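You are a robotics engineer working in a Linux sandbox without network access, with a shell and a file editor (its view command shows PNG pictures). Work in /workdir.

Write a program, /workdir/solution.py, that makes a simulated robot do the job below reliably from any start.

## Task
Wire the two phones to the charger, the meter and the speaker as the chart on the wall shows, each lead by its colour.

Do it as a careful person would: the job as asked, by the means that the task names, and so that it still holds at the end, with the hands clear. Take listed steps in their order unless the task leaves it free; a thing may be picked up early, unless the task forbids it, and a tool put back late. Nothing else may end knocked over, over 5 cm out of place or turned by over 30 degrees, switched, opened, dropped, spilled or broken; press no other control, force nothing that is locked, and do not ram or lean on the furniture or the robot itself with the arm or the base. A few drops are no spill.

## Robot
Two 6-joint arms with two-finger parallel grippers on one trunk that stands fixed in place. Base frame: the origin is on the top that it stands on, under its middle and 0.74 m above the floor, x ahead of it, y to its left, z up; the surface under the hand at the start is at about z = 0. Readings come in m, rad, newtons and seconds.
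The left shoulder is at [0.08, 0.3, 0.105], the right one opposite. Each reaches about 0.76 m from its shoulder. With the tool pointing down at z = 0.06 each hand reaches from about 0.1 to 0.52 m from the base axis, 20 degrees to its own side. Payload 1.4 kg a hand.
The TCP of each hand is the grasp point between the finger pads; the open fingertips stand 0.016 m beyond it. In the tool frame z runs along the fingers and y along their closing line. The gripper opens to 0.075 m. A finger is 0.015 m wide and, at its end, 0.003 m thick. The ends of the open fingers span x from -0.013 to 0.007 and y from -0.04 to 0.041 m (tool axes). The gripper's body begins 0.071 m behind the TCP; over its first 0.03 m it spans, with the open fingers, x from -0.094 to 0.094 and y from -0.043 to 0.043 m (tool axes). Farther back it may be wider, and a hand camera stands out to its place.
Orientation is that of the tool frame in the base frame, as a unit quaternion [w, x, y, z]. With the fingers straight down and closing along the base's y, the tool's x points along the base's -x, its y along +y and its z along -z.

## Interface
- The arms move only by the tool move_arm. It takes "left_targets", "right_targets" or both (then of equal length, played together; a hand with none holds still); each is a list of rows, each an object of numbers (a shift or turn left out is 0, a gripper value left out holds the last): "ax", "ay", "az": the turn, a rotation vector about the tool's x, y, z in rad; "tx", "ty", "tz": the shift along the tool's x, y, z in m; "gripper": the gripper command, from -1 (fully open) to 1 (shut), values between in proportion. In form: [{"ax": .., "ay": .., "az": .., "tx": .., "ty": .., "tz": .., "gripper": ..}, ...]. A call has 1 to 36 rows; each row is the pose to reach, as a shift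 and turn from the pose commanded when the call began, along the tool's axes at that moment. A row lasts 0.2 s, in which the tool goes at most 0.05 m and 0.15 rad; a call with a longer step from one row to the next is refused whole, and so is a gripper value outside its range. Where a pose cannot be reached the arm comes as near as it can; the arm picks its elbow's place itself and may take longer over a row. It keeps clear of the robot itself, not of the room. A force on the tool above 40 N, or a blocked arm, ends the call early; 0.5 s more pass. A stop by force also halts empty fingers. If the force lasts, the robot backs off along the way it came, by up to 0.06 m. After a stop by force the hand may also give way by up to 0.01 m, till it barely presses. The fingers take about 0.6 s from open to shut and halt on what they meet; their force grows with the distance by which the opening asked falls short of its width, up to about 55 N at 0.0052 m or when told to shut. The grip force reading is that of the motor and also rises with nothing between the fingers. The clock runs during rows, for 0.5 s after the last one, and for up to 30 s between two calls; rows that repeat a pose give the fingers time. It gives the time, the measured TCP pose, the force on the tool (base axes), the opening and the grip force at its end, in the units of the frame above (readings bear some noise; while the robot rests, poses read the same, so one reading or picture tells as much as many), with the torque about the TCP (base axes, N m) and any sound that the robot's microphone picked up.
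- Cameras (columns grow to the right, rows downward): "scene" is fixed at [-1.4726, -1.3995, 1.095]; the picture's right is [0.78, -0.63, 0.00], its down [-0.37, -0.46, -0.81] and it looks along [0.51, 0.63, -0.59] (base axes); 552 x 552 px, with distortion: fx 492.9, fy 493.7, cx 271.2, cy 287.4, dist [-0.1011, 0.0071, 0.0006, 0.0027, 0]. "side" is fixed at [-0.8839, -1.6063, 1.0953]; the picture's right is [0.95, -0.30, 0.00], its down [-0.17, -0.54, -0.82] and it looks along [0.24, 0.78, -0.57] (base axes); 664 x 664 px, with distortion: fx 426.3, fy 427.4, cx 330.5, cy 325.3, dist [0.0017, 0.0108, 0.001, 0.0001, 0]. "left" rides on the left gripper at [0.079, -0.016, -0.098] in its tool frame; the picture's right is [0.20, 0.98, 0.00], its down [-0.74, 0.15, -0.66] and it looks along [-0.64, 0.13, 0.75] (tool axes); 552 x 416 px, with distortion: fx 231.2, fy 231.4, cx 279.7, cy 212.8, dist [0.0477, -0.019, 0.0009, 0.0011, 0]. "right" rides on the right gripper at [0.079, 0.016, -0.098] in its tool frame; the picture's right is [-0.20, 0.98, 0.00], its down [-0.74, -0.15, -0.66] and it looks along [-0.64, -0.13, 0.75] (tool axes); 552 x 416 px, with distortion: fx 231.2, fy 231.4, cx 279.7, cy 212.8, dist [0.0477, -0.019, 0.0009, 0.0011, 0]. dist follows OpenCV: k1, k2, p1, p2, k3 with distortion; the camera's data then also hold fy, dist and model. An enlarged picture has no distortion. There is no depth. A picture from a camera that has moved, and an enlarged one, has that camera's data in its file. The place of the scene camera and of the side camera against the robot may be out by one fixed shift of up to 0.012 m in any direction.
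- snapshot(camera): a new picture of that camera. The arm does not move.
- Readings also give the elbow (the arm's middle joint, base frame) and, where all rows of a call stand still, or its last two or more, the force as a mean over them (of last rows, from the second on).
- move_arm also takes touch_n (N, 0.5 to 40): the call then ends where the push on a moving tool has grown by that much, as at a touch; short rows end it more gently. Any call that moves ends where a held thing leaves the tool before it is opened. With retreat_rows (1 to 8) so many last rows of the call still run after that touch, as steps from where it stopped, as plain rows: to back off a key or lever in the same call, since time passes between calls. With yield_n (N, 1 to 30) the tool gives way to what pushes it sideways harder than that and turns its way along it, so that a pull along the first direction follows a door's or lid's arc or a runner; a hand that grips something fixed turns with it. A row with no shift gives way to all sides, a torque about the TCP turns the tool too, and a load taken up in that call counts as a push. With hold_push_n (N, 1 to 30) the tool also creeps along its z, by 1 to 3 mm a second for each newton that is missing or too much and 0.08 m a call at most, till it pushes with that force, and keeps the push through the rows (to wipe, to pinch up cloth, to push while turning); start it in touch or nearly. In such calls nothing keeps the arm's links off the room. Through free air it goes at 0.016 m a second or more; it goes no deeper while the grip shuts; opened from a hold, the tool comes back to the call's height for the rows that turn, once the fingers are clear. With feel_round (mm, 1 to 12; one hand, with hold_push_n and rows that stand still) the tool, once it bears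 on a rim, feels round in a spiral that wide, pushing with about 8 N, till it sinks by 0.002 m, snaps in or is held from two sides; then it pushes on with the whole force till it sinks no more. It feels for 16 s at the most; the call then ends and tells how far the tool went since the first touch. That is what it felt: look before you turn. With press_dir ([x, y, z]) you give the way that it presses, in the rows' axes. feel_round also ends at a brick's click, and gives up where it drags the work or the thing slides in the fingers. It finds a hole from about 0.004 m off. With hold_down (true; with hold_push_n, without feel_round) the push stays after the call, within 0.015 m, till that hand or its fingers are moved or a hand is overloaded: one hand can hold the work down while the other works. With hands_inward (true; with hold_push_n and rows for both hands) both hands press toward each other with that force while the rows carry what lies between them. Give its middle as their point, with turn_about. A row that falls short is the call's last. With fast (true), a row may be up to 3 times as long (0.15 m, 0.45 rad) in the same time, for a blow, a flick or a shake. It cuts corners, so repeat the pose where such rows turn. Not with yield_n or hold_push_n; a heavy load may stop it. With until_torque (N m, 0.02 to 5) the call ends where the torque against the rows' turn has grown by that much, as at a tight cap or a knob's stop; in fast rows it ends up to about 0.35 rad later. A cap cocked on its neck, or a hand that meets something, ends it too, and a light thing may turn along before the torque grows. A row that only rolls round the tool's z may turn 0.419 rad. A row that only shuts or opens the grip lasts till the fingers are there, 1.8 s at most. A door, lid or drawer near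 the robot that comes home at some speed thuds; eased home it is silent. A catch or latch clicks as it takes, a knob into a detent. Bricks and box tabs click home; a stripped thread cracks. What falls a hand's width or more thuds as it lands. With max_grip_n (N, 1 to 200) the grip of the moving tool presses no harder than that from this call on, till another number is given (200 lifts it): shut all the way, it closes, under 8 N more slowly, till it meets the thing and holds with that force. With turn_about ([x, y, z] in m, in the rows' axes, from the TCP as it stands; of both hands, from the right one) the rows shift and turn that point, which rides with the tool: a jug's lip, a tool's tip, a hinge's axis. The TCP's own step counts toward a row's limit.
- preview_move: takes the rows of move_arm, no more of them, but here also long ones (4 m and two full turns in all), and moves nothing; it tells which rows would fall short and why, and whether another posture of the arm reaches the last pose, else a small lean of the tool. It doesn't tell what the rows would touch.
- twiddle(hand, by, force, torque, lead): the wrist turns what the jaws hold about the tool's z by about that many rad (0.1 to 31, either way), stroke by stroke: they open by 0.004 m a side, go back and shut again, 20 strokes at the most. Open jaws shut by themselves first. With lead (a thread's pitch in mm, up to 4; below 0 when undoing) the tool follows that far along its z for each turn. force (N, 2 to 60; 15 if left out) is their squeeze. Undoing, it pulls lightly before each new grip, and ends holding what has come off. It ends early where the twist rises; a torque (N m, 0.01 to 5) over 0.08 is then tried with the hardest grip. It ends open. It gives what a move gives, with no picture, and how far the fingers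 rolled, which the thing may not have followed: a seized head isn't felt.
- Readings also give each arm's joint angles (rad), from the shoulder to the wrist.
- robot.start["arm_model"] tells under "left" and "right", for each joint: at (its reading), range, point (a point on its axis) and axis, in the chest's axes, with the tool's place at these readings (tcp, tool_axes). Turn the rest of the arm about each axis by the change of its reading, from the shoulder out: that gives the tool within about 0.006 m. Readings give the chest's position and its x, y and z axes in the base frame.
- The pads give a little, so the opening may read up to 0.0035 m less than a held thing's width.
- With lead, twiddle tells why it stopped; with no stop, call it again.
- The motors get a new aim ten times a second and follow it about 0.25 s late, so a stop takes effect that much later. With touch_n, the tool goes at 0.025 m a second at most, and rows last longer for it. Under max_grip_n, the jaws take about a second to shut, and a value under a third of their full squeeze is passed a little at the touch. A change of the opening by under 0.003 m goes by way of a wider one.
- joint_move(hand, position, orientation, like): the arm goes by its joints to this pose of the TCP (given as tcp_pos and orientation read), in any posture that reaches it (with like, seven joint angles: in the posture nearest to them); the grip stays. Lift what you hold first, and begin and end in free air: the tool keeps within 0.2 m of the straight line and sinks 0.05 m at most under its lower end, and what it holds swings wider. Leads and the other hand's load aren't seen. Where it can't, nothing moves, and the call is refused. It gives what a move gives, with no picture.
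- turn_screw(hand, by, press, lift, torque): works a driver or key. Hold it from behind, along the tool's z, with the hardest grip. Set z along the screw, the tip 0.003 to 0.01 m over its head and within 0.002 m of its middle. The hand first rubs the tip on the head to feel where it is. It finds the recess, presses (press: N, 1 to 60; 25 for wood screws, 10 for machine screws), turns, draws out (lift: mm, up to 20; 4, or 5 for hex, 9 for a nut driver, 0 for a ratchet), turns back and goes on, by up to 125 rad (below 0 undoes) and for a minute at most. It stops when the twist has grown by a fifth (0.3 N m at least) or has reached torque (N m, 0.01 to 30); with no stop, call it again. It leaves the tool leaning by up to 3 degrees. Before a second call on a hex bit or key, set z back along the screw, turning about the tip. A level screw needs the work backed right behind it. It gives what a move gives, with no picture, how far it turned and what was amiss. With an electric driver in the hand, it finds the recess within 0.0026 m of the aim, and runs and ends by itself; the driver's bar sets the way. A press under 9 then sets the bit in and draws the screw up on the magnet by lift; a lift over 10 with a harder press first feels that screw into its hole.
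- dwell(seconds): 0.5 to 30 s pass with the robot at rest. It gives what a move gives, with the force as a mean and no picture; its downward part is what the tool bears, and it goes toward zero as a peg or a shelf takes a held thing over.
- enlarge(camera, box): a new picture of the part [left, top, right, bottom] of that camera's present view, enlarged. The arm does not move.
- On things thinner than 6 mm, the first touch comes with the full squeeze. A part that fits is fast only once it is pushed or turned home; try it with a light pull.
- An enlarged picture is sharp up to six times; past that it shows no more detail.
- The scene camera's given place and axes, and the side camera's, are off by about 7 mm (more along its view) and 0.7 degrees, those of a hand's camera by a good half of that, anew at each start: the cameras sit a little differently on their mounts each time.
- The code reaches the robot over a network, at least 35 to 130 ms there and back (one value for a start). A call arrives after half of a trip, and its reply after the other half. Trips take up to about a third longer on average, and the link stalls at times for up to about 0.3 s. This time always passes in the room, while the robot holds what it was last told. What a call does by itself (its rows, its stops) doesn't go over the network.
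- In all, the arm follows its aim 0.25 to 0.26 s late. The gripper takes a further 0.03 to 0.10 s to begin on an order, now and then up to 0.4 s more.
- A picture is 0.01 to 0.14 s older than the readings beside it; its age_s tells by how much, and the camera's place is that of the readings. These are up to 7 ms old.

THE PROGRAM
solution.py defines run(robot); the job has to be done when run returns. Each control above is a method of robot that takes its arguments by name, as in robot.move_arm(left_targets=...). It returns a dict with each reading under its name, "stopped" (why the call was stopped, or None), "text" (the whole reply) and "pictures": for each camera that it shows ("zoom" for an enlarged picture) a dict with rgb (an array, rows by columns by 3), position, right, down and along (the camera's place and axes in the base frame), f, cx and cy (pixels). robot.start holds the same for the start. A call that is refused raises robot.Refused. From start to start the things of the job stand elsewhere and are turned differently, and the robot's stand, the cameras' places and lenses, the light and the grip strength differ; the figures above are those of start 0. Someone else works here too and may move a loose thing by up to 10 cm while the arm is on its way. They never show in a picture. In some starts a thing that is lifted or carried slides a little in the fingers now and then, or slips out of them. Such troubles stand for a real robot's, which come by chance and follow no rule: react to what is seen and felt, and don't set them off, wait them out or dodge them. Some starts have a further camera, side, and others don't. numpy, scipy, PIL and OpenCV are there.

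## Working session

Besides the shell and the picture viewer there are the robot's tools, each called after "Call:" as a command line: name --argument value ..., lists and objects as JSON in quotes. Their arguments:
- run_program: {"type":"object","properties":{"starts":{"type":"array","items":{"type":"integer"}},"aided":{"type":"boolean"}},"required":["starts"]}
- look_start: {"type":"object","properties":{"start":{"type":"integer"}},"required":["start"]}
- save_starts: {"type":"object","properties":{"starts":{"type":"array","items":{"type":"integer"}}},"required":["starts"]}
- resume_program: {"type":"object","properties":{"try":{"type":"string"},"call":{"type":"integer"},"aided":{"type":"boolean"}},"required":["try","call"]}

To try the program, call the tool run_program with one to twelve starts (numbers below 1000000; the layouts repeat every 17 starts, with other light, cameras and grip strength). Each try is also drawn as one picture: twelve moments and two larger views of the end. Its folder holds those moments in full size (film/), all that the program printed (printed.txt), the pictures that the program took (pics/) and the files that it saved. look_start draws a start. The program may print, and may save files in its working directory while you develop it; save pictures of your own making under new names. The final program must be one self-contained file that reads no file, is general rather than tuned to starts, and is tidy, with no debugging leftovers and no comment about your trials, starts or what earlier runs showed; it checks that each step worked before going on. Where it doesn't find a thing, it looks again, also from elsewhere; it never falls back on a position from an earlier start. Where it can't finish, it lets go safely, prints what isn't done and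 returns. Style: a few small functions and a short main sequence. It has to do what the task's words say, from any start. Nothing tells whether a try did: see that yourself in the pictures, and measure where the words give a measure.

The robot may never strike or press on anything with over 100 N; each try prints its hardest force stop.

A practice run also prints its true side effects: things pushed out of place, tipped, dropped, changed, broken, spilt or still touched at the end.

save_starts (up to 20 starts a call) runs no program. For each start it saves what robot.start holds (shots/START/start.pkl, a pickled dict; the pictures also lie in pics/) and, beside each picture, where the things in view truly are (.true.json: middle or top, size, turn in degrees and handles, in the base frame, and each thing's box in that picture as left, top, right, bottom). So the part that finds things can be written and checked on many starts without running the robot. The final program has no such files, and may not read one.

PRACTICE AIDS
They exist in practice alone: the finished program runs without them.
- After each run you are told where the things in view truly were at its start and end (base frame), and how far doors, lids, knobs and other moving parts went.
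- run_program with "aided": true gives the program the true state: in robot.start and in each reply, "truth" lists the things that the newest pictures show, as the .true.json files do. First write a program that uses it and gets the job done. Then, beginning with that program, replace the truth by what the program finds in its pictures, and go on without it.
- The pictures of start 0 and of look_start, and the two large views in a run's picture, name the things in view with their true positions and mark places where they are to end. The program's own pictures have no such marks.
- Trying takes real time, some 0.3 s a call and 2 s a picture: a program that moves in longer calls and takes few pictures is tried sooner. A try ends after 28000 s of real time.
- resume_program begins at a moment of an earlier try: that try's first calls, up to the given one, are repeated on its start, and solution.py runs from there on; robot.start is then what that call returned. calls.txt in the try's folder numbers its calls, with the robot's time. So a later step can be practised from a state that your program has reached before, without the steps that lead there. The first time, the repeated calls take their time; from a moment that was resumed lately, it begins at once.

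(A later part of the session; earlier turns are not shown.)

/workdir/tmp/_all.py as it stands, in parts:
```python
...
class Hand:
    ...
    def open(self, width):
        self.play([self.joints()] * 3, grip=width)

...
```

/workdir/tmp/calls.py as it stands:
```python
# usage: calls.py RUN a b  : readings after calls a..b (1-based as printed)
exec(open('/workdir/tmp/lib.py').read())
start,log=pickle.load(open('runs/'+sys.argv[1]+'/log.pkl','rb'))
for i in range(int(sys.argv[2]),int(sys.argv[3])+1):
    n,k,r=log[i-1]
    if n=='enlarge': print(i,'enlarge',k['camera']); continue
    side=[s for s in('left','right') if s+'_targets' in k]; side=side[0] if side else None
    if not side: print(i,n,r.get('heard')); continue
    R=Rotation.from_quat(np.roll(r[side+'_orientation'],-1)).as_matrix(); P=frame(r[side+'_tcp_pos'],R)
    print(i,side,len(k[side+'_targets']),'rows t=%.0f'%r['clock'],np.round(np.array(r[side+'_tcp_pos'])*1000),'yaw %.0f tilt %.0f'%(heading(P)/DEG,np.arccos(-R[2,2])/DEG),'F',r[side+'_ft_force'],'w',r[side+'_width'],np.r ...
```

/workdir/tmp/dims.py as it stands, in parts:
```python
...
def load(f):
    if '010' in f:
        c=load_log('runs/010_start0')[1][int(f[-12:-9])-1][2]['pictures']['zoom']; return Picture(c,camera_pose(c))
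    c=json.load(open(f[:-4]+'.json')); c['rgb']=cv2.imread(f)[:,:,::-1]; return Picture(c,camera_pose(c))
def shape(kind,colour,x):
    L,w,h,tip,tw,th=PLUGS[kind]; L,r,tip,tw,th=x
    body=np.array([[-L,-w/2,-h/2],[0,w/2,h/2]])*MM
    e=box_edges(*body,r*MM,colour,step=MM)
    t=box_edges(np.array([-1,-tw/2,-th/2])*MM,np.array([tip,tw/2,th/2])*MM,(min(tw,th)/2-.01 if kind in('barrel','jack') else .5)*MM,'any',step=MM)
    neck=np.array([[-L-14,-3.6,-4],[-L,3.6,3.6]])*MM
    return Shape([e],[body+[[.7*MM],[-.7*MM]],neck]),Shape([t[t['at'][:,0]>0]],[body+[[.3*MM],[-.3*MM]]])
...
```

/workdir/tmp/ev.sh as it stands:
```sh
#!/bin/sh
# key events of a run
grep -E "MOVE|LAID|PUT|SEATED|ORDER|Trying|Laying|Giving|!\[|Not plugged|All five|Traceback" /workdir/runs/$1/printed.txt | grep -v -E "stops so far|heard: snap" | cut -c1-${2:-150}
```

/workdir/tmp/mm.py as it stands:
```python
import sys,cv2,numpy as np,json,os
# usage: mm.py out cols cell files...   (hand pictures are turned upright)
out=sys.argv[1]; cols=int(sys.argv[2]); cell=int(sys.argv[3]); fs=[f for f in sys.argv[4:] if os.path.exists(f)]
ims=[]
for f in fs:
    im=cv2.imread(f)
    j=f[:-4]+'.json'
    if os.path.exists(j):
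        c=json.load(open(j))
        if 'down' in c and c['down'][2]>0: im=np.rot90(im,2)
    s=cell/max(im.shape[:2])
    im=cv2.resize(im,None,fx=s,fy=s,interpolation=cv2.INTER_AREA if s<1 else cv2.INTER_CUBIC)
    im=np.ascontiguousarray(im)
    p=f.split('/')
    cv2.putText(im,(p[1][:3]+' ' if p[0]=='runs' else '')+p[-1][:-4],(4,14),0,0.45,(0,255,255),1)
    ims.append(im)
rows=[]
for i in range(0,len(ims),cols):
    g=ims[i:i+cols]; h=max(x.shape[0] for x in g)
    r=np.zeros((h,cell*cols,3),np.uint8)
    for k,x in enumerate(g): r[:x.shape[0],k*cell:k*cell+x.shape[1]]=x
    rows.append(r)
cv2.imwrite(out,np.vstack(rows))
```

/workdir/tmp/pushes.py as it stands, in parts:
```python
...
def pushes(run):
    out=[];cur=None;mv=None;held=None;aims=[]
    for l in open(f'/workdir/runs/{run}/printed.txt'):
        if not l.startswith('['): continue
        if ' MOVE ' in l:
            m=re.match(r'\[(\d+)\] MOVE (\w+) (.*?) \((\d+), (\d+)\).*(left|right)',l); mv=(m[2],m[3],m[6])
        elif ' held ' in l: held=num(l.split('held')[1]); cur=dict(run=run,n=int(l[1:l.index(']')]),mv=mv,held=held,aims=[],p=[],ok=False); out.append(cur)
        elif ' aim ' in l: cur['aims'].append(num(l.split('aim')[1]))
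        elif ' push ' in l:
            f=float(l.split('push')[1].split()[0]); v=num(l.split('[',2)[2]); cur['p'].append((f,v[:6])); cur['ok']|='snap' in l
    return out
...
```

```bash
cd /workdir && sh tmp/ev.sh 024_start59 170 | head -70; echo ------; sh tmp/ev.sh 024_start50 170 | head -100; ls runs/024_start75 | head -300 | tr '\n' ' '
```

```text
[38] ORDER purple {'black': ['orange'], 'blue': ['orange', 'red'], 'orange': ['purple', 'red'], 'purple': [], 'red': ['black', 'orange']}
[42] MOVE purple meter OUT (16, 9) [-61.4 -152.7 3.0 | 0.2 -0.5 -18.0] True right 40 0 cost 0.05 [   0. -186.] 59.5
[56] LAID 1 [-120. -240.] [-103.8 -232.4 4.0 | 0.0 0.0 -20.0] ((8, 13), '[-106.3 -228.3 5.9 | -55.4 9.3 -16.1]') False
[63] LAID 1 [-190. -240.] [-169.8 -232.4 4.0 | 0.0 0.0 -20.0] ((13, 8), '[-169.0 -227.3 3.9 | 19.7 -2.2 -15.3]') False
[84] SEATED meter OUT
[89] MOVE purple pink phone USB (13, 8) [-154.3 -278.7 2.4 | 3.1 -0.2 -64.2] True right 40 0 cost 0.03 None 150.6
[119] SEATED pink phone USB
[128] ORDER black {'black': ['orange'], 'blue': ['orange'], 'orange': ['red'], 'red': ['black', 'orange']}
[132] MOVE orange charger 2 (16, 9) [-75.0 114.4 3.7 | 0.2 -0.1 -6.8] False left 22 0 cost 0.90 [-100.  390.] 204.2
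[143] PUT [-120.  390.    4.] 0 0.0
[154] ORDER black {'black': [], 'blue': [], 'orange': ['red'], 'red': ['black']}
[159] MOVE black white phone jack (10, 10) [-67.9 163.2 6.5 | 0.0 -0.3 -0.7] True left 40 0 cost 0.03 [ 0. 97.] 261.5
[173] LAID -1 [-120.  180.] [-114.7 194.5 4.0 | 0.0 0.0 30.0] ((10, 10), '[-116.4 189.9 5.2 | 36.2 6.9 23.5]') False
[196] SEATED white phone jack
[201] MOVE black speaker AUX (10, 10) [-108.3 201.2 5.3 | 1.8 0.5 40.8] True left 40 0 cost 0.03 None 327.1
[225] SEATED speaker AUX
[234] ORDER blue {'blue': [], 'orange': ['red'], 'red': []}
[238] MOVE blue charger 1 (16, 9) [-20.4 -338.1 3.7 | -0.9 0.7 7.8] False right 22 0 cost 1.33 [  0. -40.] 372.4
[249] PUT [-120.  -40.    4.] 0 0.0
[258] MOVE blue white phone USB (13, 8) [-98.6 37.3 2.9 | -0.4 0.6 16.9] True left 40 0 cost 0.05 [ 0. 70.] 417.6
[272] LAID 1 [-120.   10.] [-114.0 -0.4 4.0 | 0.0 0.0 -40.0] None None
[279] LAID 1 [-180.  -10.] [-168.0 -24.4 4.0 | 0.0 0.0 -40.0] None None
[286] LAID 1 [-90.  10.] [-70.0 -6.4 4.0 | 0.0 0.0 -40.0] None None
[315] SEATED white phone USB
[320] MOVE blue charger 1 (16, 9) [-127.7 -81.6 2.7 | 2.5 0.1 -54.0] True left 40 0 cost -0.00 None 545.5
[348] SEATED charger 1
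[357] ORDER red {'orange': ['red'], 'red': []}
[361] MOVE red charger 5 V (11, 11) [-43.7 -90.3 4.4 | -1.6 0.3 55.1] True right 40 0 cost 0.49 [0. 2.] 597.7
Trying again: something lies against a red plug
[369] MOVE red speaker 5 V (11, 11) [-71.0 -93.9 5.3 | -11.1 4.2 71.9] False right 22 0 cost 2.15 [ 0.  54.1] 609.8
Trying again: something lies against a red plug
[377] MOVE red charger 5 V (11, 11) [-43.7 -90.3 4.4 | -2.0 -0.1 55.1] True right 40 0 cost 2.98 [0. 2.] 623.2
[391] LAID -1 [-200.   70.] [-193.6 68.0 4.0 | 0.0 0.0 50.0] ((11, 11), '[-194.9 64.7 4.5 | 0.7 1.5 45.0]') False
[408] SEATED charger 5 V
[414] MOVE red speaker 5 V (11, 11) [-190.3 79.4 2.6 | -1.3 -0.0 98.4] False right 22 0 cost 1.07 None 683.9
[422] PUT [-180.  -90.    4.] 0 0.065
[429] MOVE red speaker 5 V (11, 11) [-165.2 -55.4 4.0 | -5.4 -3.0 71.5] False right 22 0 cost 1.07 None 715.7
[436] PUT [-120.  -70.    4.] 0 0.032
[443] MOVE red speaker 5 V (11, 11) [-119.4 4.9 4.6 | -8.3 -3.1 44.5] True left 40 0 cost 0.03 None 692.7
[472] SEATED speaker 5 V
[481] ORDER orange {'orange': []}
[486] MOVE orange meter IN (13, 8) [-103.0 315.2 4.3 | 0.5 0.6 -18.9] True left 40 0 cost 0.20 [   0. -146.] 796.5
[500] LAID -1 [-120.  -70.] [-83.8 -49.6 4.0 | 0.0 0.0 20.0] None None
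[507] LAID -1 [-150.  -30.] [-103.2 -31.7 4.0 | 0.0 0.0 10.0] ((9, 16), '[-111.1 -36.9 7.9 | 49.3 3.3 6.0]') True
[514] LAID -1 [-140.  -90.] [-91.2 -89.7 4.0 | 0.0 0.0 10.0] ((16, 9), '[-99.7 -93.5 6.6 | -29.5 -4.0 12.0]') False
[541] SEATED meter IN
[546] MOVE orange charger 2 (16, 9) [-74.7 -68.9 4.0 | -0.6 0.3 22.9] True left 40 0 cost -0.00 None 923.5
[570] SEATED charger 2
All five leads are plugged in.
------
[38] ORDER black {'black': [], 'blue': ['orange', 'red'], 'orange': ['purple', 'red'], 'purple': [], 'red': ['black', 'orange']}
[43] MOVE black white phone jack (10, 10) [-78.5 160.5 4.8 | -1.5 0.3 -33.0] True left 40 0 cost 0.03 [ 0. 97.] 63.8
[57] LAID -1 [-120.  180.] [-111.8 184.4 4.0 | 0.0 0.0 20.0] ((10, 10), '[-113.1 182.6 3.7 | 6.5 0.6 20.4]') True
[64] LAID -1 [-100.  160.] [-84.7 168.5 4.0 | 0.0 0.0 30.0] ((10, 10), '[-90.2 163.5 6.0 | 40.5 8.7 21.1]') False
[83] SEATED white phone jack
[88] MOVE black speaker AUX (10, 10) [-78.4 174.6 5.1 | -0.2 -0.8 20.4] True left 40 0 cost 0.03 None 154.8
[116] SEATED speaker AUX
[125] ORDER purple {'blue': ['orange', 'red'], 'orange': ['purple', 'red'], 'purple': [], 'red': ['orange']}
[129] MOVE purple pink phone USB (13, 8) [-27.7 -160.2 3.1 | -2.9 -0.1 8.7] True right 40 0 cost 0.05 [   0. -263.] 205.2
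[143] LAID -1 [-110. -180.] [-104.0 -155.6 4.0 | 0.0 0.0 40.0] None None
[150] LAID -1 [ -80. -210.] [-64.7 -205.5 4.0 | 0.0 0.0 30.0] ((16, 9), '[-70.8 -212.4 6.7 | -21.1 -4.6 28.7]') False
[173] SEATED pink phone USB
[178] MOVE purple meter OUT (16, 9) [-59.8 -209.2 3.4 | -0.7 0.1 -2.2] True right 40 0 cost -0.00 None 294.2
[206] SEATED meter OUT
[215] ORDER red {'blue': ['orange', 'red'], 'orange': ['red'], 'red': ['orange']}
[219] MOVE orange meter IN (13, 8) [-91.4 27.2 4.4 | -1.9 1.4 -12.9] False left 22 0 cost 1.00 [-100.  310.] 345.4
[230] PUT [-120.  310.    4.] 0 0.0
[241] ORDER red {'blue': ['red'], 'orange': ['red'], 'red': []}
[245] MOVE red speaker 5 V (11, 11) [-134.9 -32.0 3.8 | -0.0 -0.3 57.2] False left 22 0 cost 1.22 [  0. 195.] 394.3
[258] PUT [-120.  130.    4.] 0 0.079
[266] MOVE red charger 5 V (11, 11) [-93.9 47.7 4.8 | -0.8 1.5 -16.1] True right 40 0 cost 0.44 [0. 2.] 406.1
[281] LAID -1 [-190.   60.] [-178.0 74.4 4.0 | 0.0 0.0 40.0] ((11, 11), '[-181.4 69.8 6.7 | 17.1 7.1 37.6]') False
[298] SEATED charger 5 V
[304] MOVE red speaker 5 V (11, 11) [-167.6 87.9 4.5 | -1.0 2.2 45.9] True left 40 0 cost 0.04 None 521.7
[332] SEATED speaker 5 V
[341] ORDER blue {'blue': [], 'orange': []}
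[345] MOVE blue white phone USB (13, 8) [-83.4 -289.0 3.0 | -0.3 1.3 18.2] False right 22 0 cost 1.11 [ 0.   51.45] 575.9
[356] PUT [-160.   20.    4.] 0 0.056
[364] MOVE blue white phone USB (13, 8) [-143.2 21.6 2.0 | 2.9 -0.8 -4.7] True left 40 0 cost 0.04 [ 0. 70.] 571.3
[379] LAID 1 [-120.  -10.] [-108.0 -20.4 4.0 | 0.0 0.0 -40.0] None None
[386] LAID 1 [-140.  -50.] [-124.0 -58.4 4.0 | 0.0 0.0 -40.0] None None
[393] LAID 1 [-90. -20.] [-70.0 -30.4 4.0 | 0.0 0.0 -40.0] None None
[416] SEATED white phone USB
[421] MOVE blue charger 1 (16, 9) [-54.8 -72.1 4.0 | 1.7 0.9 -26.0] True left 40 0 cost -0.00 None 750.1
[449] SEATED charger 1
[458] ORDER orange {'orange': []}
[463] MOVE orange meter IN (13, 8) [-106.6 312.4 4.1 | 0.6 1.2 6.3] True left 40 0 cost 0.12 [   0. -146.] 805.5
[477] LAID -1 [-120.  -70.] [-85.8 -63.6 4.0 | 0.0 0.0 20.0] ((16, 9), '[-88.9 -74.1 10.0 | -16.1 -2.5 16.8]') False
[494] SEATED meter IN
[499] MOVE orange charger 2 (16, 9) [-77.9 -55.0 4.6 | -0.7 0.5 24.3] True left 40 0 cost -0.00 None 870.8
[523] SEATED charger 2
All five leads are plugged in.
calls.txt d031_chart.jpg d033_over.jpg d035_over.jpg d038_over.jpg d041_over.jpg d042_examine.jpg d043_examine.jpg d045_examine.jpg d049_shut.jpg d060_over.jpg d062_over.jpg d065_over.jpg d068_over.jpg d069_examine.jpg d071_over.jpg d072_examine.jpg d074_examine.jpg d078_shut.jpg d085_over.jpg d086_examine.jpg d092_over.jpg d093_examine.jpg d095_held.jpg d116_over.jpg d117_examine.jpg d119_examine.jpg d123_shut.jpg d126_held.jpg d147_over.jpg d149_over.jpg d152_over.jpg d155_over.jpg d156_examine.jpg d157_examine.jpg d159_examine.jpg d163_shut.jpg d170_over.jpg d171_examine.jpg d177_over.jpg d178_examine.jpg d180_held.jpg d199_over.jpg d200_examine.jpg d202_examine.jpg d206_shut.jpg d209_held.jpg d232_over.jpg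 d234_over.jpg d237_over.jpg d240_over.jpg d241_examine.jpg d242_examine.jpg d244_examine.jpg d248_shut.jpg d255_over.jpg d256_examine.jpg d262_over.jpg d263_examine.jpg d265_held.jpg d284_over.jpg d285_examine.jpg d287_examine.jpg d291_shut.jpg d294_held.jpg d315_over.jpg d317_over.jpg d320_over.jpg d323_over.jpg d324_examine.jpg d325_examine.jpg d327_examine.jpg d331_shut.jpg d342_over.jpg d344_over.jpg d347_over.jpg d349_over.jpg d350_examine.jpg d351_examine.jpg d354_examine.jpg d358_shut.jpg d365_over.jpg d366_examine.jpg d372_over.jpg d373_examine.jpg d375_held.jpg d381_over.jpg d382_examine.jpg d383_examine.jpg d385_examine.jpg d389_shut.jpg d396_over.jpg d397_examine.jpg d399_held.jpg d420_over.jpg d421_examine.jpg d423_examine.jpg d427_shut.jpg d430_held.jpg d445_held.jpg d470_over.jpg d472_over.jpg d475_over.jpg d478_over.jpg d479_examine.jpg d480_examine.jpg d482_examine.jpg d486_shut.jpg d493_over.jpg d494_examine.jpg d500_over.jpg d501_examine.jpg d507_over.jpg d508_examine.jpg d514_held.jpg d543_held.jpg d570_held.jpg d604_over.jpg d605_examine.jpg d606_examine.jpg d608_examine.jpg d612_shut.jpg d619_over.jpg d620_examine.jpg d622_held.jpg d629_over.jpg d630_examine.jpg d631_examine.jpg d633_examine.jpg d637_over.jpg d638_examine.jpg d639_examine.jpg d641_examine.jpg d645_shut.jpg d652_over.jpg d653_examine.jpg d655_held.jpg d674_over.jpg d675_examine.jpg d677_examine.jpg d681_over.jpg d682_examine.jpg d684_cable.jpg d688_shut.jpg d694_over.jpg d695_examine.jpg d697_examine.jpg d701_shut.jpg d708_over.jpg d709_inspect.jpg d710_inspect.jpg d713_over.jpg d714_inspect.jpg d715_inspect.jpg d716_inspect.jpg d718_over.jpg d719_inspect.jpg d720_inspect.jpg d721_inspect.jpg d722_inspect.jpg d724_over.jpg d726_over.jpg d729_over.jpg d732_over.jpg d734_over.jpg d736_over.jpg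 d738_over.jpg d740_over.jpg d742_over.jpg d744_over.jpg d746_over.jpg d748_over.jpg d751_over.jpg d753_over.jpg d756_over.jpg d758_over.jpg d760_over.jpg d762_over.jpg d766_over.jpg d768_over.jpg d770_over.jpg d772_over.jpg d774_over.jpg d776_over.jpg d778_over.jpg d780_over.jpg d782_over.jpg d785_over.jpg d787_over.jpg d790_over.jpg d792_over.jpg d794_over.jpg d796_over.jpg d800_over.jpg d802_over.jpg d804_over.jpg d806_over.jpg d808_over.jpg d810_over.jpg d812_over.jpg d814_over.jpg d816_over.jpg d819_over.jpg d821_over.jpg d824_over.jpg d826_over.jpg d828_over.jpg d830_over.jpg d834_over.jpg d836_over.jpg d838_over.jpg d840_over.jpg d842_over.jpg d844_over.jpg d846_over.jpg d848_over.jpg d850_over.jpg d853_over.jpg d855_over.jpg d858_over.jpg d860_over.jpg d862_over.jpg d864_over.jpg d868_over.jpg d870_over.jpg d872_over.jpg d874_over.jpg d876_over.jpg d878_over.jpg d880_over.jpg d882_over.jpg d884_over.jpg d887_over.jpg d889_over.jpg d892_over.jpg d894_over.jpg d896_over.jpg d898_over.jpg d902_over.jpg d904_over.jpg d906_over.jpg d908_over.jpg d910_over.jpg d912_over.jpg d914_over.jpg d916_over.jpg d918_over.jpg d921_over.jpg d923_over.jpg d926_over.jpg d928_over.jpg d930_over.jpg d932_over.jpg d936_over.jpg d938_over.jpg d940_over.jpg d942_over.jpg d944_over.jpg d946_over.jpg d948_over.jpg d950_over.jpg film film.png log.pkl pics printed.txt solution.py 
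```

```bash
cd /workdir && R=runs/024_start75; python3 tmp/mm.py tmp/m.jpg 3 460 $R/d478_over.jpg $R/d507_over.jpg $R/d514_held.jpg $R/d543_held.jpg $R/d570_held.jpg $R/d604_over.jpg $R/d619_over.jpg $R/d629_over.jpg $R/d652_over.jpg; grep -n -E "^\[(5[0-9][0-9]|60[0-9])\]|!\[" $R/printed.txt | grep -v shelf | sed -n 1,120p | cut -c1-170
```

```text
97:  ![110] heard: snap
122:  ![141] heard: snap
174:  ![193] heard: snap
201:  ![226] heard: snap
258:  ![278] heard: snap
283:  ![309] heard: snap
419:  ![414] heard: snap
461:  ![464] heard: snap
496:[501]   examine purple (13, 8) 0 0 [-48.5 -261.2 3.7 | -3.1 1.1 -38.1] 0.62
497:[501]   examine purple (8, 13) 0 0 [-51.3 -255.3 5.2 | 5.6 2.7 -28.9] 0.24
498:[501]   examine purple (13, 8) 0 22 [-51.9 -258.6 3.8 | 7.8 22.4 -38.7] 0.43
499:[501]   examine purple (8, 13) 0 22 [-52.3 -254.6 4.7 | 9.5 26.1 -30.0] 0.54
500:[501]   examine purple (13, 8) 30 5 [-53.5 -256.9 6.9 | 47.2 -16.6 -35.6] 0.89
501:[501]   examine purple (8, 13) 30 5 [-51.2 -258.0 9.6 | 25.5 -9.4 -37.2] 0.61
502:[501]   examine purple (13, 8) -30 5 [-51.3 -259.3 7.2 | -32.4 9.9 -37.5] 0.46
503:[501]   examine purple (8, 13) -30 5 [-54.4 -256.2 7.7 | -37.7 13.4 -36.6] 0.96
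504:[501]   crowded 1.0
505:[501] LAID 1 [ -80. -240.] [-50.0 -262.4 4.0 | 0.0 0.0 -40.0] ((8, 13), '[-54.4 -256.2 7.7 | -37.7 13.4 -36.6]') True
507:[508]   examine purple (13, 8) 0 0 [-128.6 -327.7 0.9 | 0.8 2.2 -39.6] 0.57
508:[508]   examine purple (8, 13) 0 0 [-131.6 -323.8 6.9 | 23.4 -5.0 -39.3] 0.53
509:[508]   examine purple (13, 8) 0 22 [-132.5 -324.4 4.4 | 8.9 23.1 -40.5] 0.41
510:[508]   examine purple (8, 13) 0 22 [-131.7 -321.8 6.8 | 6.4 19.6 -40.0] 0.4
511:[508]   examine purple (13, 8) 30 5 [-130.7 -326.0 1.1 | 48.3 -9.2 -41.3] 0.76
512:[508]   examine purple (8, 13) 30 5 [-130.6 -324.8 7.1 | 23.3 -8.1 -38.8] 0.56
513:[508]   examine purple (13, 8) -30 5 [-131.5 -325.6 5.0 | -29.2 17.1 -36.9] 0.39
514:[508]   examine purple (8, 13) -30 5 [-133.4 -323.5 4.1 | -34.2 21.8 -35.9] 0.78
515:[508]   crowded 0.99
516:[508] LAID 1 [-160. -300.] [-130.0 -328.4 4.0 | 0.0 0.0 -40.0] ((8, 13), '[-133.4 -323.5 4.1 | -34.2 21.8 -35.9]') True
517:[514]  held [-0.7 -0.1 -1.1 | -0.1 -0.9 -0.4] 0.89
520:[518]  aim [-0.1 -0.4 1.3 | 0.0 0.0 0.2]
522:[520]  aim [0.5 0.9 -1.2 | 0.2 0.0 -0.1]
524:[522]  aim [-1.0 -0.5 0.7 | -0.4 0.2 0.2]
526:[524]   push 0 [1.2 -0.8 0.2 | 0.0 0.0 0.0] [-1.8  0.7 -0.7] 
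528:[526]   push 2 [6.1 -1.0 1.1 | 0.0 0.0 0.0] [-0.6  0.4 -1.2] 
530:[528]   push 4.5 [18.9 -0.8 5.2 | 0.0 0.0 0.0] [-2.3  0.2 -1.4] 
532:[530]   push 7 [50.5 1.2 23.4 | 0.0 0.0 0.0] [-2.4  2.2 -0.7] 
534:[532]   push 10 [67.2 3.6 34.3 | 0.0 0.0 0.0] [-0.2  0.  -0.4] 
536:[534]   push 13 [82.4 7.1 48.2 | 0.0 0.0 0.0] [-1.1 -0.1 -0.1] 
538:[536]   push 16 [99.9 12.5 59.4 | 0.0 0.0 0.0] [-2.   2.5 -1. ] 
540:[538]   push 20 [113.1 19.3 79.0 | 0.0 0.0 0.0] [-1.7  1.1  0.5] 
542:[540]   push 0 [-6.4 2.2 -0.9 | 0.0 0.0 0.0] [ 0.7 -1.9  0.6] 
543:[543]  held [-0.6 0.1 -1.1 | -0.1 -1.0 -0.1] 0.97
546:[547]  aim [0.7 -0.8 1.4 | -0.1 -0.2 0.2]
548:[549]  aim [0.0 -0.3 -0.4 | 0.0 0.1 0.1]
550:[551]   push 0 [1.1 -0.2 1.0 | 0.0 0.0 0.0] [-1.   0.3 -0.7] 
552:[553]   push 2 [11.9 -0.4 4.5 | 0.0 0.0 0.0] [ 0.2 -0.4 -0.8] 
554:[555]   push 4.5 [38.0 1.9 16.0 | 0.0 0.0 0.0] [ 0.4 -0.3  0.4] 
556:[557]   push 7 [52.7 1.8 24.9 | 0.0 0.0 0.0] [-0.1  1.   0.1] 
558:[559]   push 10 [68.6 4.9 34.6 | 0.0 0.0 0.0] [ 0.5 -1.4 -0.2] 
560:[561]   push 13 [82.0 7.3 45.2 | 0.0 0.0 0.0] [ 0.9 -0.8 -0.2] 
562:[563]   push 16 [98.2 13.1 59.3 | 0.0 0.0 0.0] [ 0.  -0.1  0.4] 
564:[565]   push 20 [113.7 19.3 75.0 | 0.0 0.0 0.0] [ 0.2 -0.5  0.6] 
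566:[567]   push 0 [-6.9 1.7 -3.8 | 0.0 0.0 0.0] [ 0.8 -1.2 -0.7] 
567:[570]  held [-0.4 0.1 -1.1 | 0.0 -1.0 -0.2] 0.97
570:[574]  aim [1.0 0.9 0.5 | -0.2 0.1 0.1]
572:[576]  aim [-0.1 -1.1 0.3 | -0.2 0.0 0.1]
574:[578]  aim [-0.8 0.2 -0.2 | 0.2 -0.4 -0.0]
576:[580]   push 0 [2.4 -0.3 1.5 | 0.0 0.0 0.0] [-0.4  0.8 -0.5] 
578:[582]   push 2 [14.1 -0.3 7.1 | 0.0 0.0 0.0] [-0.6  1.  -0.2] 
580:[584]   push 4.5 [39.5 2.0 15.9 | 0.0 0.0 0.0] [-0.5  1.2  1. ] 
582:[586]   push 7 [52.7 2.1 24.0 | 0.0 0.0 0.0] [-0.5  0.4 -0.2] 
584:[588]   push 10 [68.7 5.4 34.7 | 0.0 0.0 0.0] [ 0.3 -1.1  0.3] 
586:[590]   push 13 [83.2 7.8 45.5 | 0.0 0.0 0.0] [ 0.1 -1.1 -0.2] 
588:[592]   push 16 [96.6 13.1 56.4 | 0.0 0.0 0.0] [-1.   1.1 -0.7] 
590:[594]   push 20 [112.4 19.7 75.0 | 0.0 0.0 0.0] [ 0.1 -0.1 -0.5] 
592:[596]   push 0 [-6.0 2.6 -2.6 | 0.0 0.0 0.0] [ 0.   0.2 -0.5] 
594:[598] PUT [-150. -190.    4.] 0 0.049
596:[605]   examine purple (16, 9) 0 0 [-74.4 -277.9 1.6 | -20.5 10.1 -83.7] 0.8
597:[605]   examine purple (9, 16) 0 0 [-79.1 -277.5 7.9 | -1.8 0.9 -77.7] 0.44
598:[605]   examine purple (13, 8) 0 0 [-77.2 -277.1 3.8 | -2.0 1.4 -77.4] 0.98
599:[605]   examine purple (8, 13) 0 0 [-82.3 -276.7 7.9 | 2.4 -16.5 -86.6] 0.76
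600:[606]   examine purple (16, 9) 0 0 [-123.2 -221.0 5.9 | 15.8 -9.8 -49.7] 0.96
601:[606]   examine purple (9, 16) 0 0 [-125.0 -221.3 7.7 | -19.8 7.8 -49.7] 0.73
602:[606]   examine purple (13, 8) 0 0 [-124.0 -222.3 4.5 | 5.5 -4.3 -61.1] 0.39
603:[606]   examine purple (8, 13) 0 0 [-125.4 -222.8 6.0 | 0.6 -1.0 -49.3] 0.48
604:[606]   side purple [-92.6 -220.2 2.0 | 0.0 0.0 -70.0] 79 519
605:[606] MOVE purple meter OUT (16, 9) [-123.2 -221.0 5.9 | 15.8 -9.8 -49.7] True left 40 0 cost 0.57 [   0. -186.] 1034.7
606:[608]   examine purple (16, 9) 0 0 [-124.7 -223.1 9.9 | -4.1 4.7 -48.6] 0.6
607:[608]   examine purple (16, 9) 0 22 [-125.0 -223.0 9.2 | 10.1 16.2 -48.0] 0.55
608:[608]   examine purple (16, 9) 30 5 [-124.5 -222.8 9.1 | 19.0 -8.4 -48.0] 0.99
609:[608]   examine purple (16, 9) -30 5 [-123.1 -224.6 10.4 | -25.1 7.3 -48.8] 0.61
610:[608]   crowded 0.0
704:  ![668] heard: snap
```

View /workdir/tmp/m.jpg

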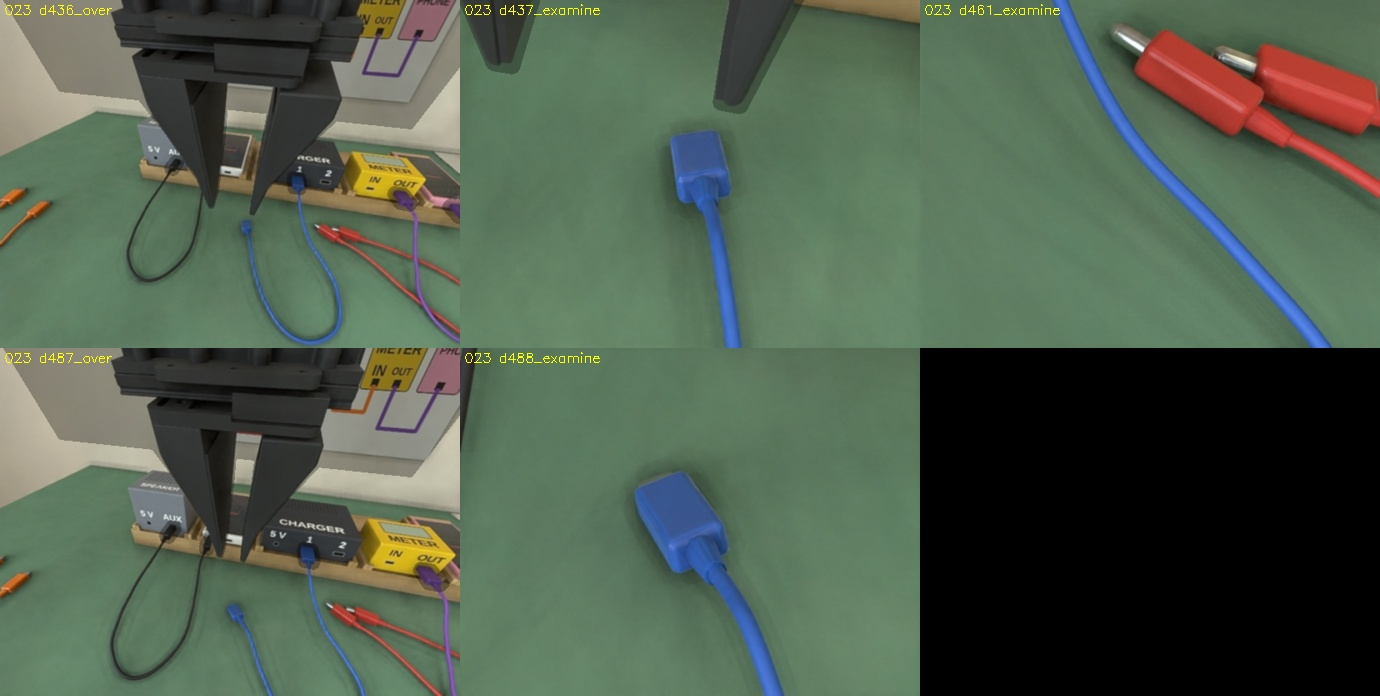

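```bash
cd /workdir && R=runs/024_start75; ls $R/pics | sed -n '1,5p'; ls $R/pics | wc -l; python3 tmp/calls.py 024_start75 505 534 | cut -c1-200; cat tmp/lib.py | head -60
```

```text
000_left.json
000_left.png
000_right.json
000_right.png
000_scene.json
788
505 left 25 rows t=912 [279. -76. 206.] yaw -15 tilt 42 F [-0.4, -1.0, 0.9] w 0.0149 [1.18, 0.31, 0.0, 1.23, 1.09, 2.12, 0.78]  
506 left 12 rows t=915 [333. -64.  51.] yaw -1 tilt 14 F [0.1, -0.4, 0.6] w 0.0149 [0.91, 0.69, 0.0, 1.17, 1.1, 1.73, 0.88]  
507 enlarge left
508 enlarge left
509 left 34 rows t=924 [353. -59. 475.] yaw -50 tilt 82 F [-0.3, 0.3, 0.9] w 0.0149 [0.89, 0.16, 0.0, 0.82, 0.74, 1.59, -0.01]  
510 left 15 rows t=929 [ 356. -117.  476.] yaw -9 tilt 95 F [0.8, 0.2, -0.9] w 0.0149 [1.25, 0.43, 0.0, 0.78, 0.16, 2.66, -0.13]  
511 dwell None
512 left 25 rows t=936 [301. -22. 206.] yaw -8 tilt 42 F [-0.2, -1.0, 0.5] w 0.0149 [1.08, 0.18, 0.0, 1.4, 1.06, 2.12, 0.8]  
513 left 10 rows t=939 [381. -46.  44.] yaw -1 tilt 42 F [-0.9, 1.7, -0.4] w 0.0149 [0.95, 0.48, 0.0, 1.64, 0.51, 2.12, 0.81]  
514 enlarge left
515 left 4 rows t=941 [410. -46.  67.] yaw 0 tilt 41 F [-1.4, 0.5, -0.2] w 0.0149 [0.89, 0.53, 0.0, 1.47, 0.63, 2.09, 0.76]  
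516 enlarge left
517 left 8 rows t=943 [428. -46.  70.] yaw 0 tilt 41 F [-0.5, 1.5, -0.3] w 0.0149 [0.86, 0.58, 0.0, 1.38, 0.66, 2.08, 0.74]  
518 enlarge left
519 left 8 rows t=946 [428. -45.  68.] yaw -0 tilt 41 F [-2.4, 2.2, 0.7] w 0.0149 [0.86, 0.57, 0.0, 1.4, 0.64, 2.08, 0.73]  
520 enlarge left
521 left 8 rows t=948 [428. -46.  70.] yaw 0 tilt 41 F [-0.6, 1.6, -0.2] w 0.0149 [0.86, 0.57, 0.0, 1.39, 0.65, 2.07, 0.74]  
522 enlarge left
523 left 5 rows t=950 [433. -46.  69.] yaw 0 tilt 40 F [-1.8, 0.7, -0.7] w 0.0149 [0.85, 0.59, 0.0, 1.37, 0.65, 2.06, 0.73]  
524 enlarge left
525 left 5 rows t=952 [438. -46.  70.] yaw 0 tilt 41 F [-0.6, 0.4, -1.2] w 0.0149 [0.85, 0.6, 0.0, 1.36, 0.65, 2.07, 0.72]  
526 enlarge left
527 left 5 rows t=954 [451. -45.  73.] yaw 1 tilt 43 F [-2.3, 0.2, -1.4] w 0.0149 [0.83, 0.61, 0.0, 1.34, 0.63, 2.08, 0.71]  
528 enlarge left
529 left 5 rows t=956 [481. -44.  89.] yaw 3 tilt 47 F [-2.4, 2.2, -0.7] w 0.0149 [0.8, 0.63, 0.0, 1.29, 0.57, 2.12, 0.7]  
530 enlarge left
531 left 5 rows t=958 [497. -42.  99.] yaw 5 tilt 51 F [-0.2, 0.0, -0.4] w 0.0149 [0.79, 0.63, 0.0, 1.28, 0.51, 2.15, 0.7]  
532 enlarge left
533 left 5 rows t=959 [511. -39. 111.] yaw 7 tilt 54 F [-1.1, -0.1, -0.1] w 0.0149 [0.77, 0.63, 0.0, 1.27, 0.48, 2.19, 0.7]  
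534 enlarge left
import sys,os; os.chdir('/workdir')
FILES=[f for f in ('a_geom.py','b_vision.py','c_things.py','d_hand.py','e_find.py','f_handle.py','g_job.py') if os.path.exists('dev/'+f)]
src='def run(r):pass\n'+''.join(open('dev/'+f).read() for f in FILES)+'\nREPLAY=()\n'+open('dev/hook.py').read()
open('tmp/_all.py','w').write(src)
exec(compile(src,'tmp/_all.py','exec'))
class Fake:
    def __init__(s,start): s.start=start
def montage(ims,cols,cell=460,out='tmp/a.png'):
    ims=[cv2.resize(i,(cell,int(cell*i.shape[0]/i.shape[1])),interpolation=cv2.INTER_AREA) for i in ims]
    h=max(i.shape[0] for i in ims); r=np.zeros((h*-(-len(ims)//cols),cell*cols,3),np.uint8)
    for k,i in enumerate(ims): r[k//cols*h:k//cols*h+i.shape[0],k%cols*cell:k%cols*cell+cell]=i
    cv2.imwrite(out,r)
def load_fits(run):
    start,log=pickle.load(open(run+'/log.pkl','rb')); fits=pickle.load(open(run+'/fits.pkl','rb'))
    def pic(f):
        shot=dict(log[f['n']-1][2]['pictures']['zoom']); shot['rgb']=cv2.imdecode(shot['rgb'],1)
        p=Picture(shot,f['pose'].copy(),f['gains']); p.free=np.unpackbits(f['free'])[:p.free.size].reshape(p.free.shape).astype(np.float32); return p
    return fits,pic
def load_shown(run,*names):
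    start,log=pickle.load(open('runs/'+run+'/log.pkl','rb')); out=[]
    for f in pickle.load(open('runs/'+run+'/shown.pkl','rb')):
        if f['name'] in names:
            shot=dict(log[f['n']-1][2]['pictures']['zoom']); shot['rgb']=cv2.imdecode(shot['rgb'],1)
            p=Picture(shot,f['pose'].copy(),f['gains']); p.free=np.unpackbits(f['free'])[:p.free.size].reshape(p.free.shape).astype(np.float32); p.n=f['n']; p.info=f; p.run=run; out.append(p)
    return out
```

```bash
cd /workdir && cat > tmp/pp.py <<'EOF'
import sys,pickle,cv2,numpy as np
run=sys.argv[1]; cols=int(sys.argv[2]); cell=int(sys.argv[3])
start,log=pickle.load(open('/workdir/runs/'+run+'/log.pkl','rb'))
ims=[]
for n in map(int,sys.argv[4:]):
    while not log[n-1][2].get('pictures'): n+=1
    im=cv2.imdecode(list(log[n-1][2]['pictures'].values())[0]['rgb'],1)[::-1,::-1,::-1]
    im=cv2.resize(im,(cell,int(cell*.755)),interpolation=cv2.INTER_AREA); cv2.putText(im,str(n),(4,16),0,.5,(0,255,255)); ims.append(im)
h=ims[0].shape[0]; r=np.zeros((h*-(-len(ims)//cols),cell*cols,3),np.uint8)
for k,i in enumerate(ims): r[k//cols*h:k//cols*h+h,k%cols*cell:k%cols*cell+cell]=i
cv2.imwrite('/workdir/tmp/m.jpg',r)
EOF
python3 tmp/pp.py 024_start75 3 460 266 278 284 475 516 522 524 526 528; python3 tmp/pushes.py 2>&1 | head; grep -E "push" runs/024_start75/printed.txt | head -70 | cut -c1-120
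```

```text
Traceback (most recent call last):
  File "/workdir/tmp/pushes.py", line 15, in <module>
    pat=sys.argv[1]
        ~~~~~~~~^^^
IndexError: list index out of range
[103]   push 0 [0.8 -0.5 -0.1 | 0.0 0.0 0.0] [-1.4  0.4  0.2] 
[105]   push 2 [3.8 -0.3 0.7 | 0.0 0.0 0.0] [-2.6 -0.5 -0.1] 
[107]   push 4.5 [7.7 -0.2 1.1 | 0.0 0.0 0.0] [-4.4  0.2 -2.1] 
[109]   push 7 [9.5 -0.3 0.7 | 0.0 0.0 0.0] [-8.1  0.1  0.2] 
[111]   push 10 [14.2 -0.2 2.1 | 0.0 0.0 0.0] [-8.9  0.6 -0.4] snap
[132]   push 0 [1.3 -0.4 1.2 | 0.0 0.0 0.0] [-0.5  0.5 -0.3] 
[134]   push 2 [3.1 -0.4 1.1 | 0.0 0.0 0.0] [-2.8  0.8  0.6] 
[136]   push 4.5 [6.9 -0.3 1.1 | 0.0 0.0 0.0] [-2.5  0.6 -1.3] 
[138]   push 7 [8.8 -0.2 1.0 | 0.0 0.0 0.0] [-6.8  0.9 -2.3] 
[140]   push 10 [10.8 -0.2 1.0 | 0.0 0.0 0.0] [-7.4 -0.3 -2. ] 
[142]   push 13 [13.8 -0.1 1.4 | 0.0 0.0 0.0] [-11.   -0.6   0.1] snap
[186]   push 0 [1.2 -0.1 1.0 | 0.0 0.0 0.0] [-1.9 -0.2  0.6] 
[188]   push 2 [2.9 -0.1 1.0 | 0.0 0.0 0.0] [-4.  -0.1  0.3] 
[190]   push 4.5 [4.5 -0.1 1.0 | 0.0 0.0 0.0] [-5.6 -1.   0.1] 
[192]   push 7 [5.4 -0.1 1.0 | 0.0 0.0 0.0] [-8.5  0.9  1.1] 
[194]   push 10 [10.1 -0.1 1.0 | 0.0 0.0 0.0] [-10.1   1.3  -0.9] snap
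[217]   push 0 [0.3 0.1 0.7 | 0.0 0.0 0.0] [-1.6 -0.1  0.4] 
[219]   push 2 [1.9 0.1 0.8 | 0.0 0.0 0.0] [-2.1  0.3  1.1] 
[221]   push 4.5 [3.5 0.1 0.8 | 0.0 0.0 0.0] [-5.7  1.  -0.5] 
[223]   push 7 [4.3 0.1 0.8 | 0.0 0.0 0.0] [-7.5  0.6  0. ] 
[225]   push 10 [5.4 0.1 0.8 | 0.0 0.0 0.0] [-10.    0.5  -0.1] 
[227]   push 13 [9.5 0.0 0.8 | 0.0 0.0 0.0] [-10.3  -0.3  -0.1] snap
[271]   push 0 [-0.7 -0.4 0.5 | 0.0 0.0 0.0] [-1.   0.9  0.1] 
[273]   push 2 [0.9 -0.6 0.6 | 0.0 0.0 0.0] [-2.5 -1.   0.6] 
[275]   push 4.5 [1.8 -0.7 0.5 | 0.0 0.0 0.0] [-4.7  0.1  1.6] 
[277]   push 7 [2.8 -0.7 0.5 | 0.0 0.0 0.0] [-7.6 -0.5 -0.4] 
[279]   push 10 [7.0 -0.4 1.9 | 0.0 0.0 0.0] [-7.9 -0.8  0.2] snap
[302]   push 0 [0.5 -0.7 0.6 | 0.0 0.0 0.0] [-2.7 -0.4  0.7] 
[304]   push 2 [1.7 -0.6 0.6 | 0.0 0.0 0.0] [-3.1  0.7 -0.8] 
[306]   push 4.5 [2.5 -0.4 0.6 | 0.0 0.0 0.0] [-4.4  0.9  0.1] 
[308]   push 7 [4.0 -0.2 0.6 | 0.0 0.0 0.0] [-7.9  1.   0.4] 
[310]   push 10 [8.8 -0.1 0.6 | 0.0 0.0 0.0] [-9.4  0.1 -0.3] snap
[405]   push 0 [0.1 -0.3 0.4 | 0.0 0.0 0.0] [-1.9 -0.3  1.6] 
[407]   push 2 [1.4 -0.4 0.5 | 0.0 0.0 0.0] [-4.6  0.4  0.2] 
[409]   push 4.5 [2.1 -0.4 0.4 | 0.0 0.0 0.0] [-6.4  0.9  0.9] 
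[411]   push 7 [3.3 -0.4 0.4 | 0.0 0.0 0.0] [-8.1  1.2 -0.5] 
[413]   push 10 [4.3 -0.4 0.4 | 0.0 0.0 0.0] [-9.7  0.  -1.1] 
[415]   push 13 [7.5 -0.4 0.4 | 0.0 0.0 0.0] [-12.4   0.4   0.6] snap
[436]   push 0 [-0.5 0.3 -1.3 | 0.0 0.0 0.0] [-1.4  0.1 -0.4] 
[438]   push 2 [-0.5 0.3 -1.7 | 0.0 0.0 0.0] [-2.7 -0.3 -0.4] 
[440]   push 4.5 [-0.2 0.3 -1.9 | 0.0 0.0 0.0] [-4.2 -0.1  0.4] 
[442]   push 0 [-8.3 2.7 -2.3 | 0.0 0.0 0.0] [ 2.1 -0.7 -0.1] 
[455]   push 0 [-0.1 -0.2 1.0 | 0.0 0.0 0.0] [-1.   0.6 -0.2] 
[457]   push 2 [1.2 -0.3 1.0 | 0.0 0.0 0.0] [-2.4  0.6 -0.6] 
[459]   push 4.5 [2.3 -0.3 1.0 | 0.0 0.0 0.0] [-4.7 -0.8  0. ] 
[461]   push 7 [3.8 -0.2 1.0 | 0.0 0.0 0.0] [-7.1 -1.   0.3] 
[463]   push 10 [6.7 -0.1 1.1 | 0.0 0.0 0.0] [-7.7  0.  -2.5] 
[465]   push 13 [8.8 -0.1 1.0 | 0.0 0.0 0.0] [-10.5  -0.7   0.8] snap
[524]   push 0 [1.2 -0.8 0.2 | 0.0 0.0 0.0] [-1.8  0.7 -0.7] 
[526]   push 2 [6.1 -1.0 1.1 | 0.0 0.0 0.0] [-0.6  0.4 -1.2] 
[528]   push 4.5 [18.9 -0.8 5.2 | 0.0 0.0 0.0] [-2.3  0.2 -1.4] 
[530]   push 7 [50.5 1.2 23.4 | 0.0 0.0 0.0] [-2.4  2.2 -0.7] 
[532]   push 10 [67.2 3.6 34.3 | 0.0 0.0 0.0] [-0.2  0.  -0.4] 
[534]   push 13 [82.4 7.1 48.2 | 0.0 0.0 0.0] [-1.1 -0.1 -0.1] 
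[536]   push 16 [99.9 12.5 59.4 | 0.0 0.0 0.0] [-2.   2.5 -1. ] 
[538]   push 20 [113.1 19.3 79.0 | 0.0 0.0 0.0] [-1.7  1.1  0.5] 
[540]   push 0 [-6.4 2.2 -0.9 | 0.0 0.0 0.0] [ 0.7 -1.9  0.6] 
[551]   push 0 [1.1 -0.2 1.0 | 0.0 0.0 0.0] [-1.   0.3 -0.7] 
[553]   push 2 [11.9 -0.4 4.5 | 0.0 0.0 0.0] [ 0.2 -0.4 -0.8] 
[555]   push 4.5 [38.0 1.9 16.0 | 0.0 0.0 0.0] [ 0.4 -0.3  0.4] 
[557]   push 7 [52.7 1.8 24.9 | 0.0 0.0 0.0] [-0.1  1.   0.1] 
[559]   push 10 [68.6 4.9 34.6 | 0.0 0.0 0.0] [ 0.5 -1.4 -0.2] 
[561]   push 13 [82.0 7.3 45.2 | 0.0 0.0 0.0] [ 0.9 -0.8 -0.2] 
[563]   push 16 [98.2 13.1 59.3 | 0.0 0.0 0.0] [ 0.  -0.1  0.4] 
[565]   push 20 [113.7 19.3 75.0 | 0.0 0.0 0.0] [ 0.2 -0.5  0.6] 
[567]   push 0 [-6.9 1.7 -3.8 | 0.0 0.0 0.0] [ 0.8 -1.2 -0.7] 
[580]   push 0 [2.4 -0.3 1.5 | 0.0 0.0 0.0] [-0.4  0.8 -0.5] 
[582]   push 2 [14.1 -0.3 7.1 | 0.0 0.0 0.0] [-0.6  1.  -0.2] 
[584]   push 4.5 [39.5 2.0 15.9 | 0.0 0.0 0.0] [-0.5  1.2  1. ] 
[586]   push 7 [52.7 2.1 24.0 | 0.0 0.0 0.0] [-0.5  0.4 -0.2] 
```

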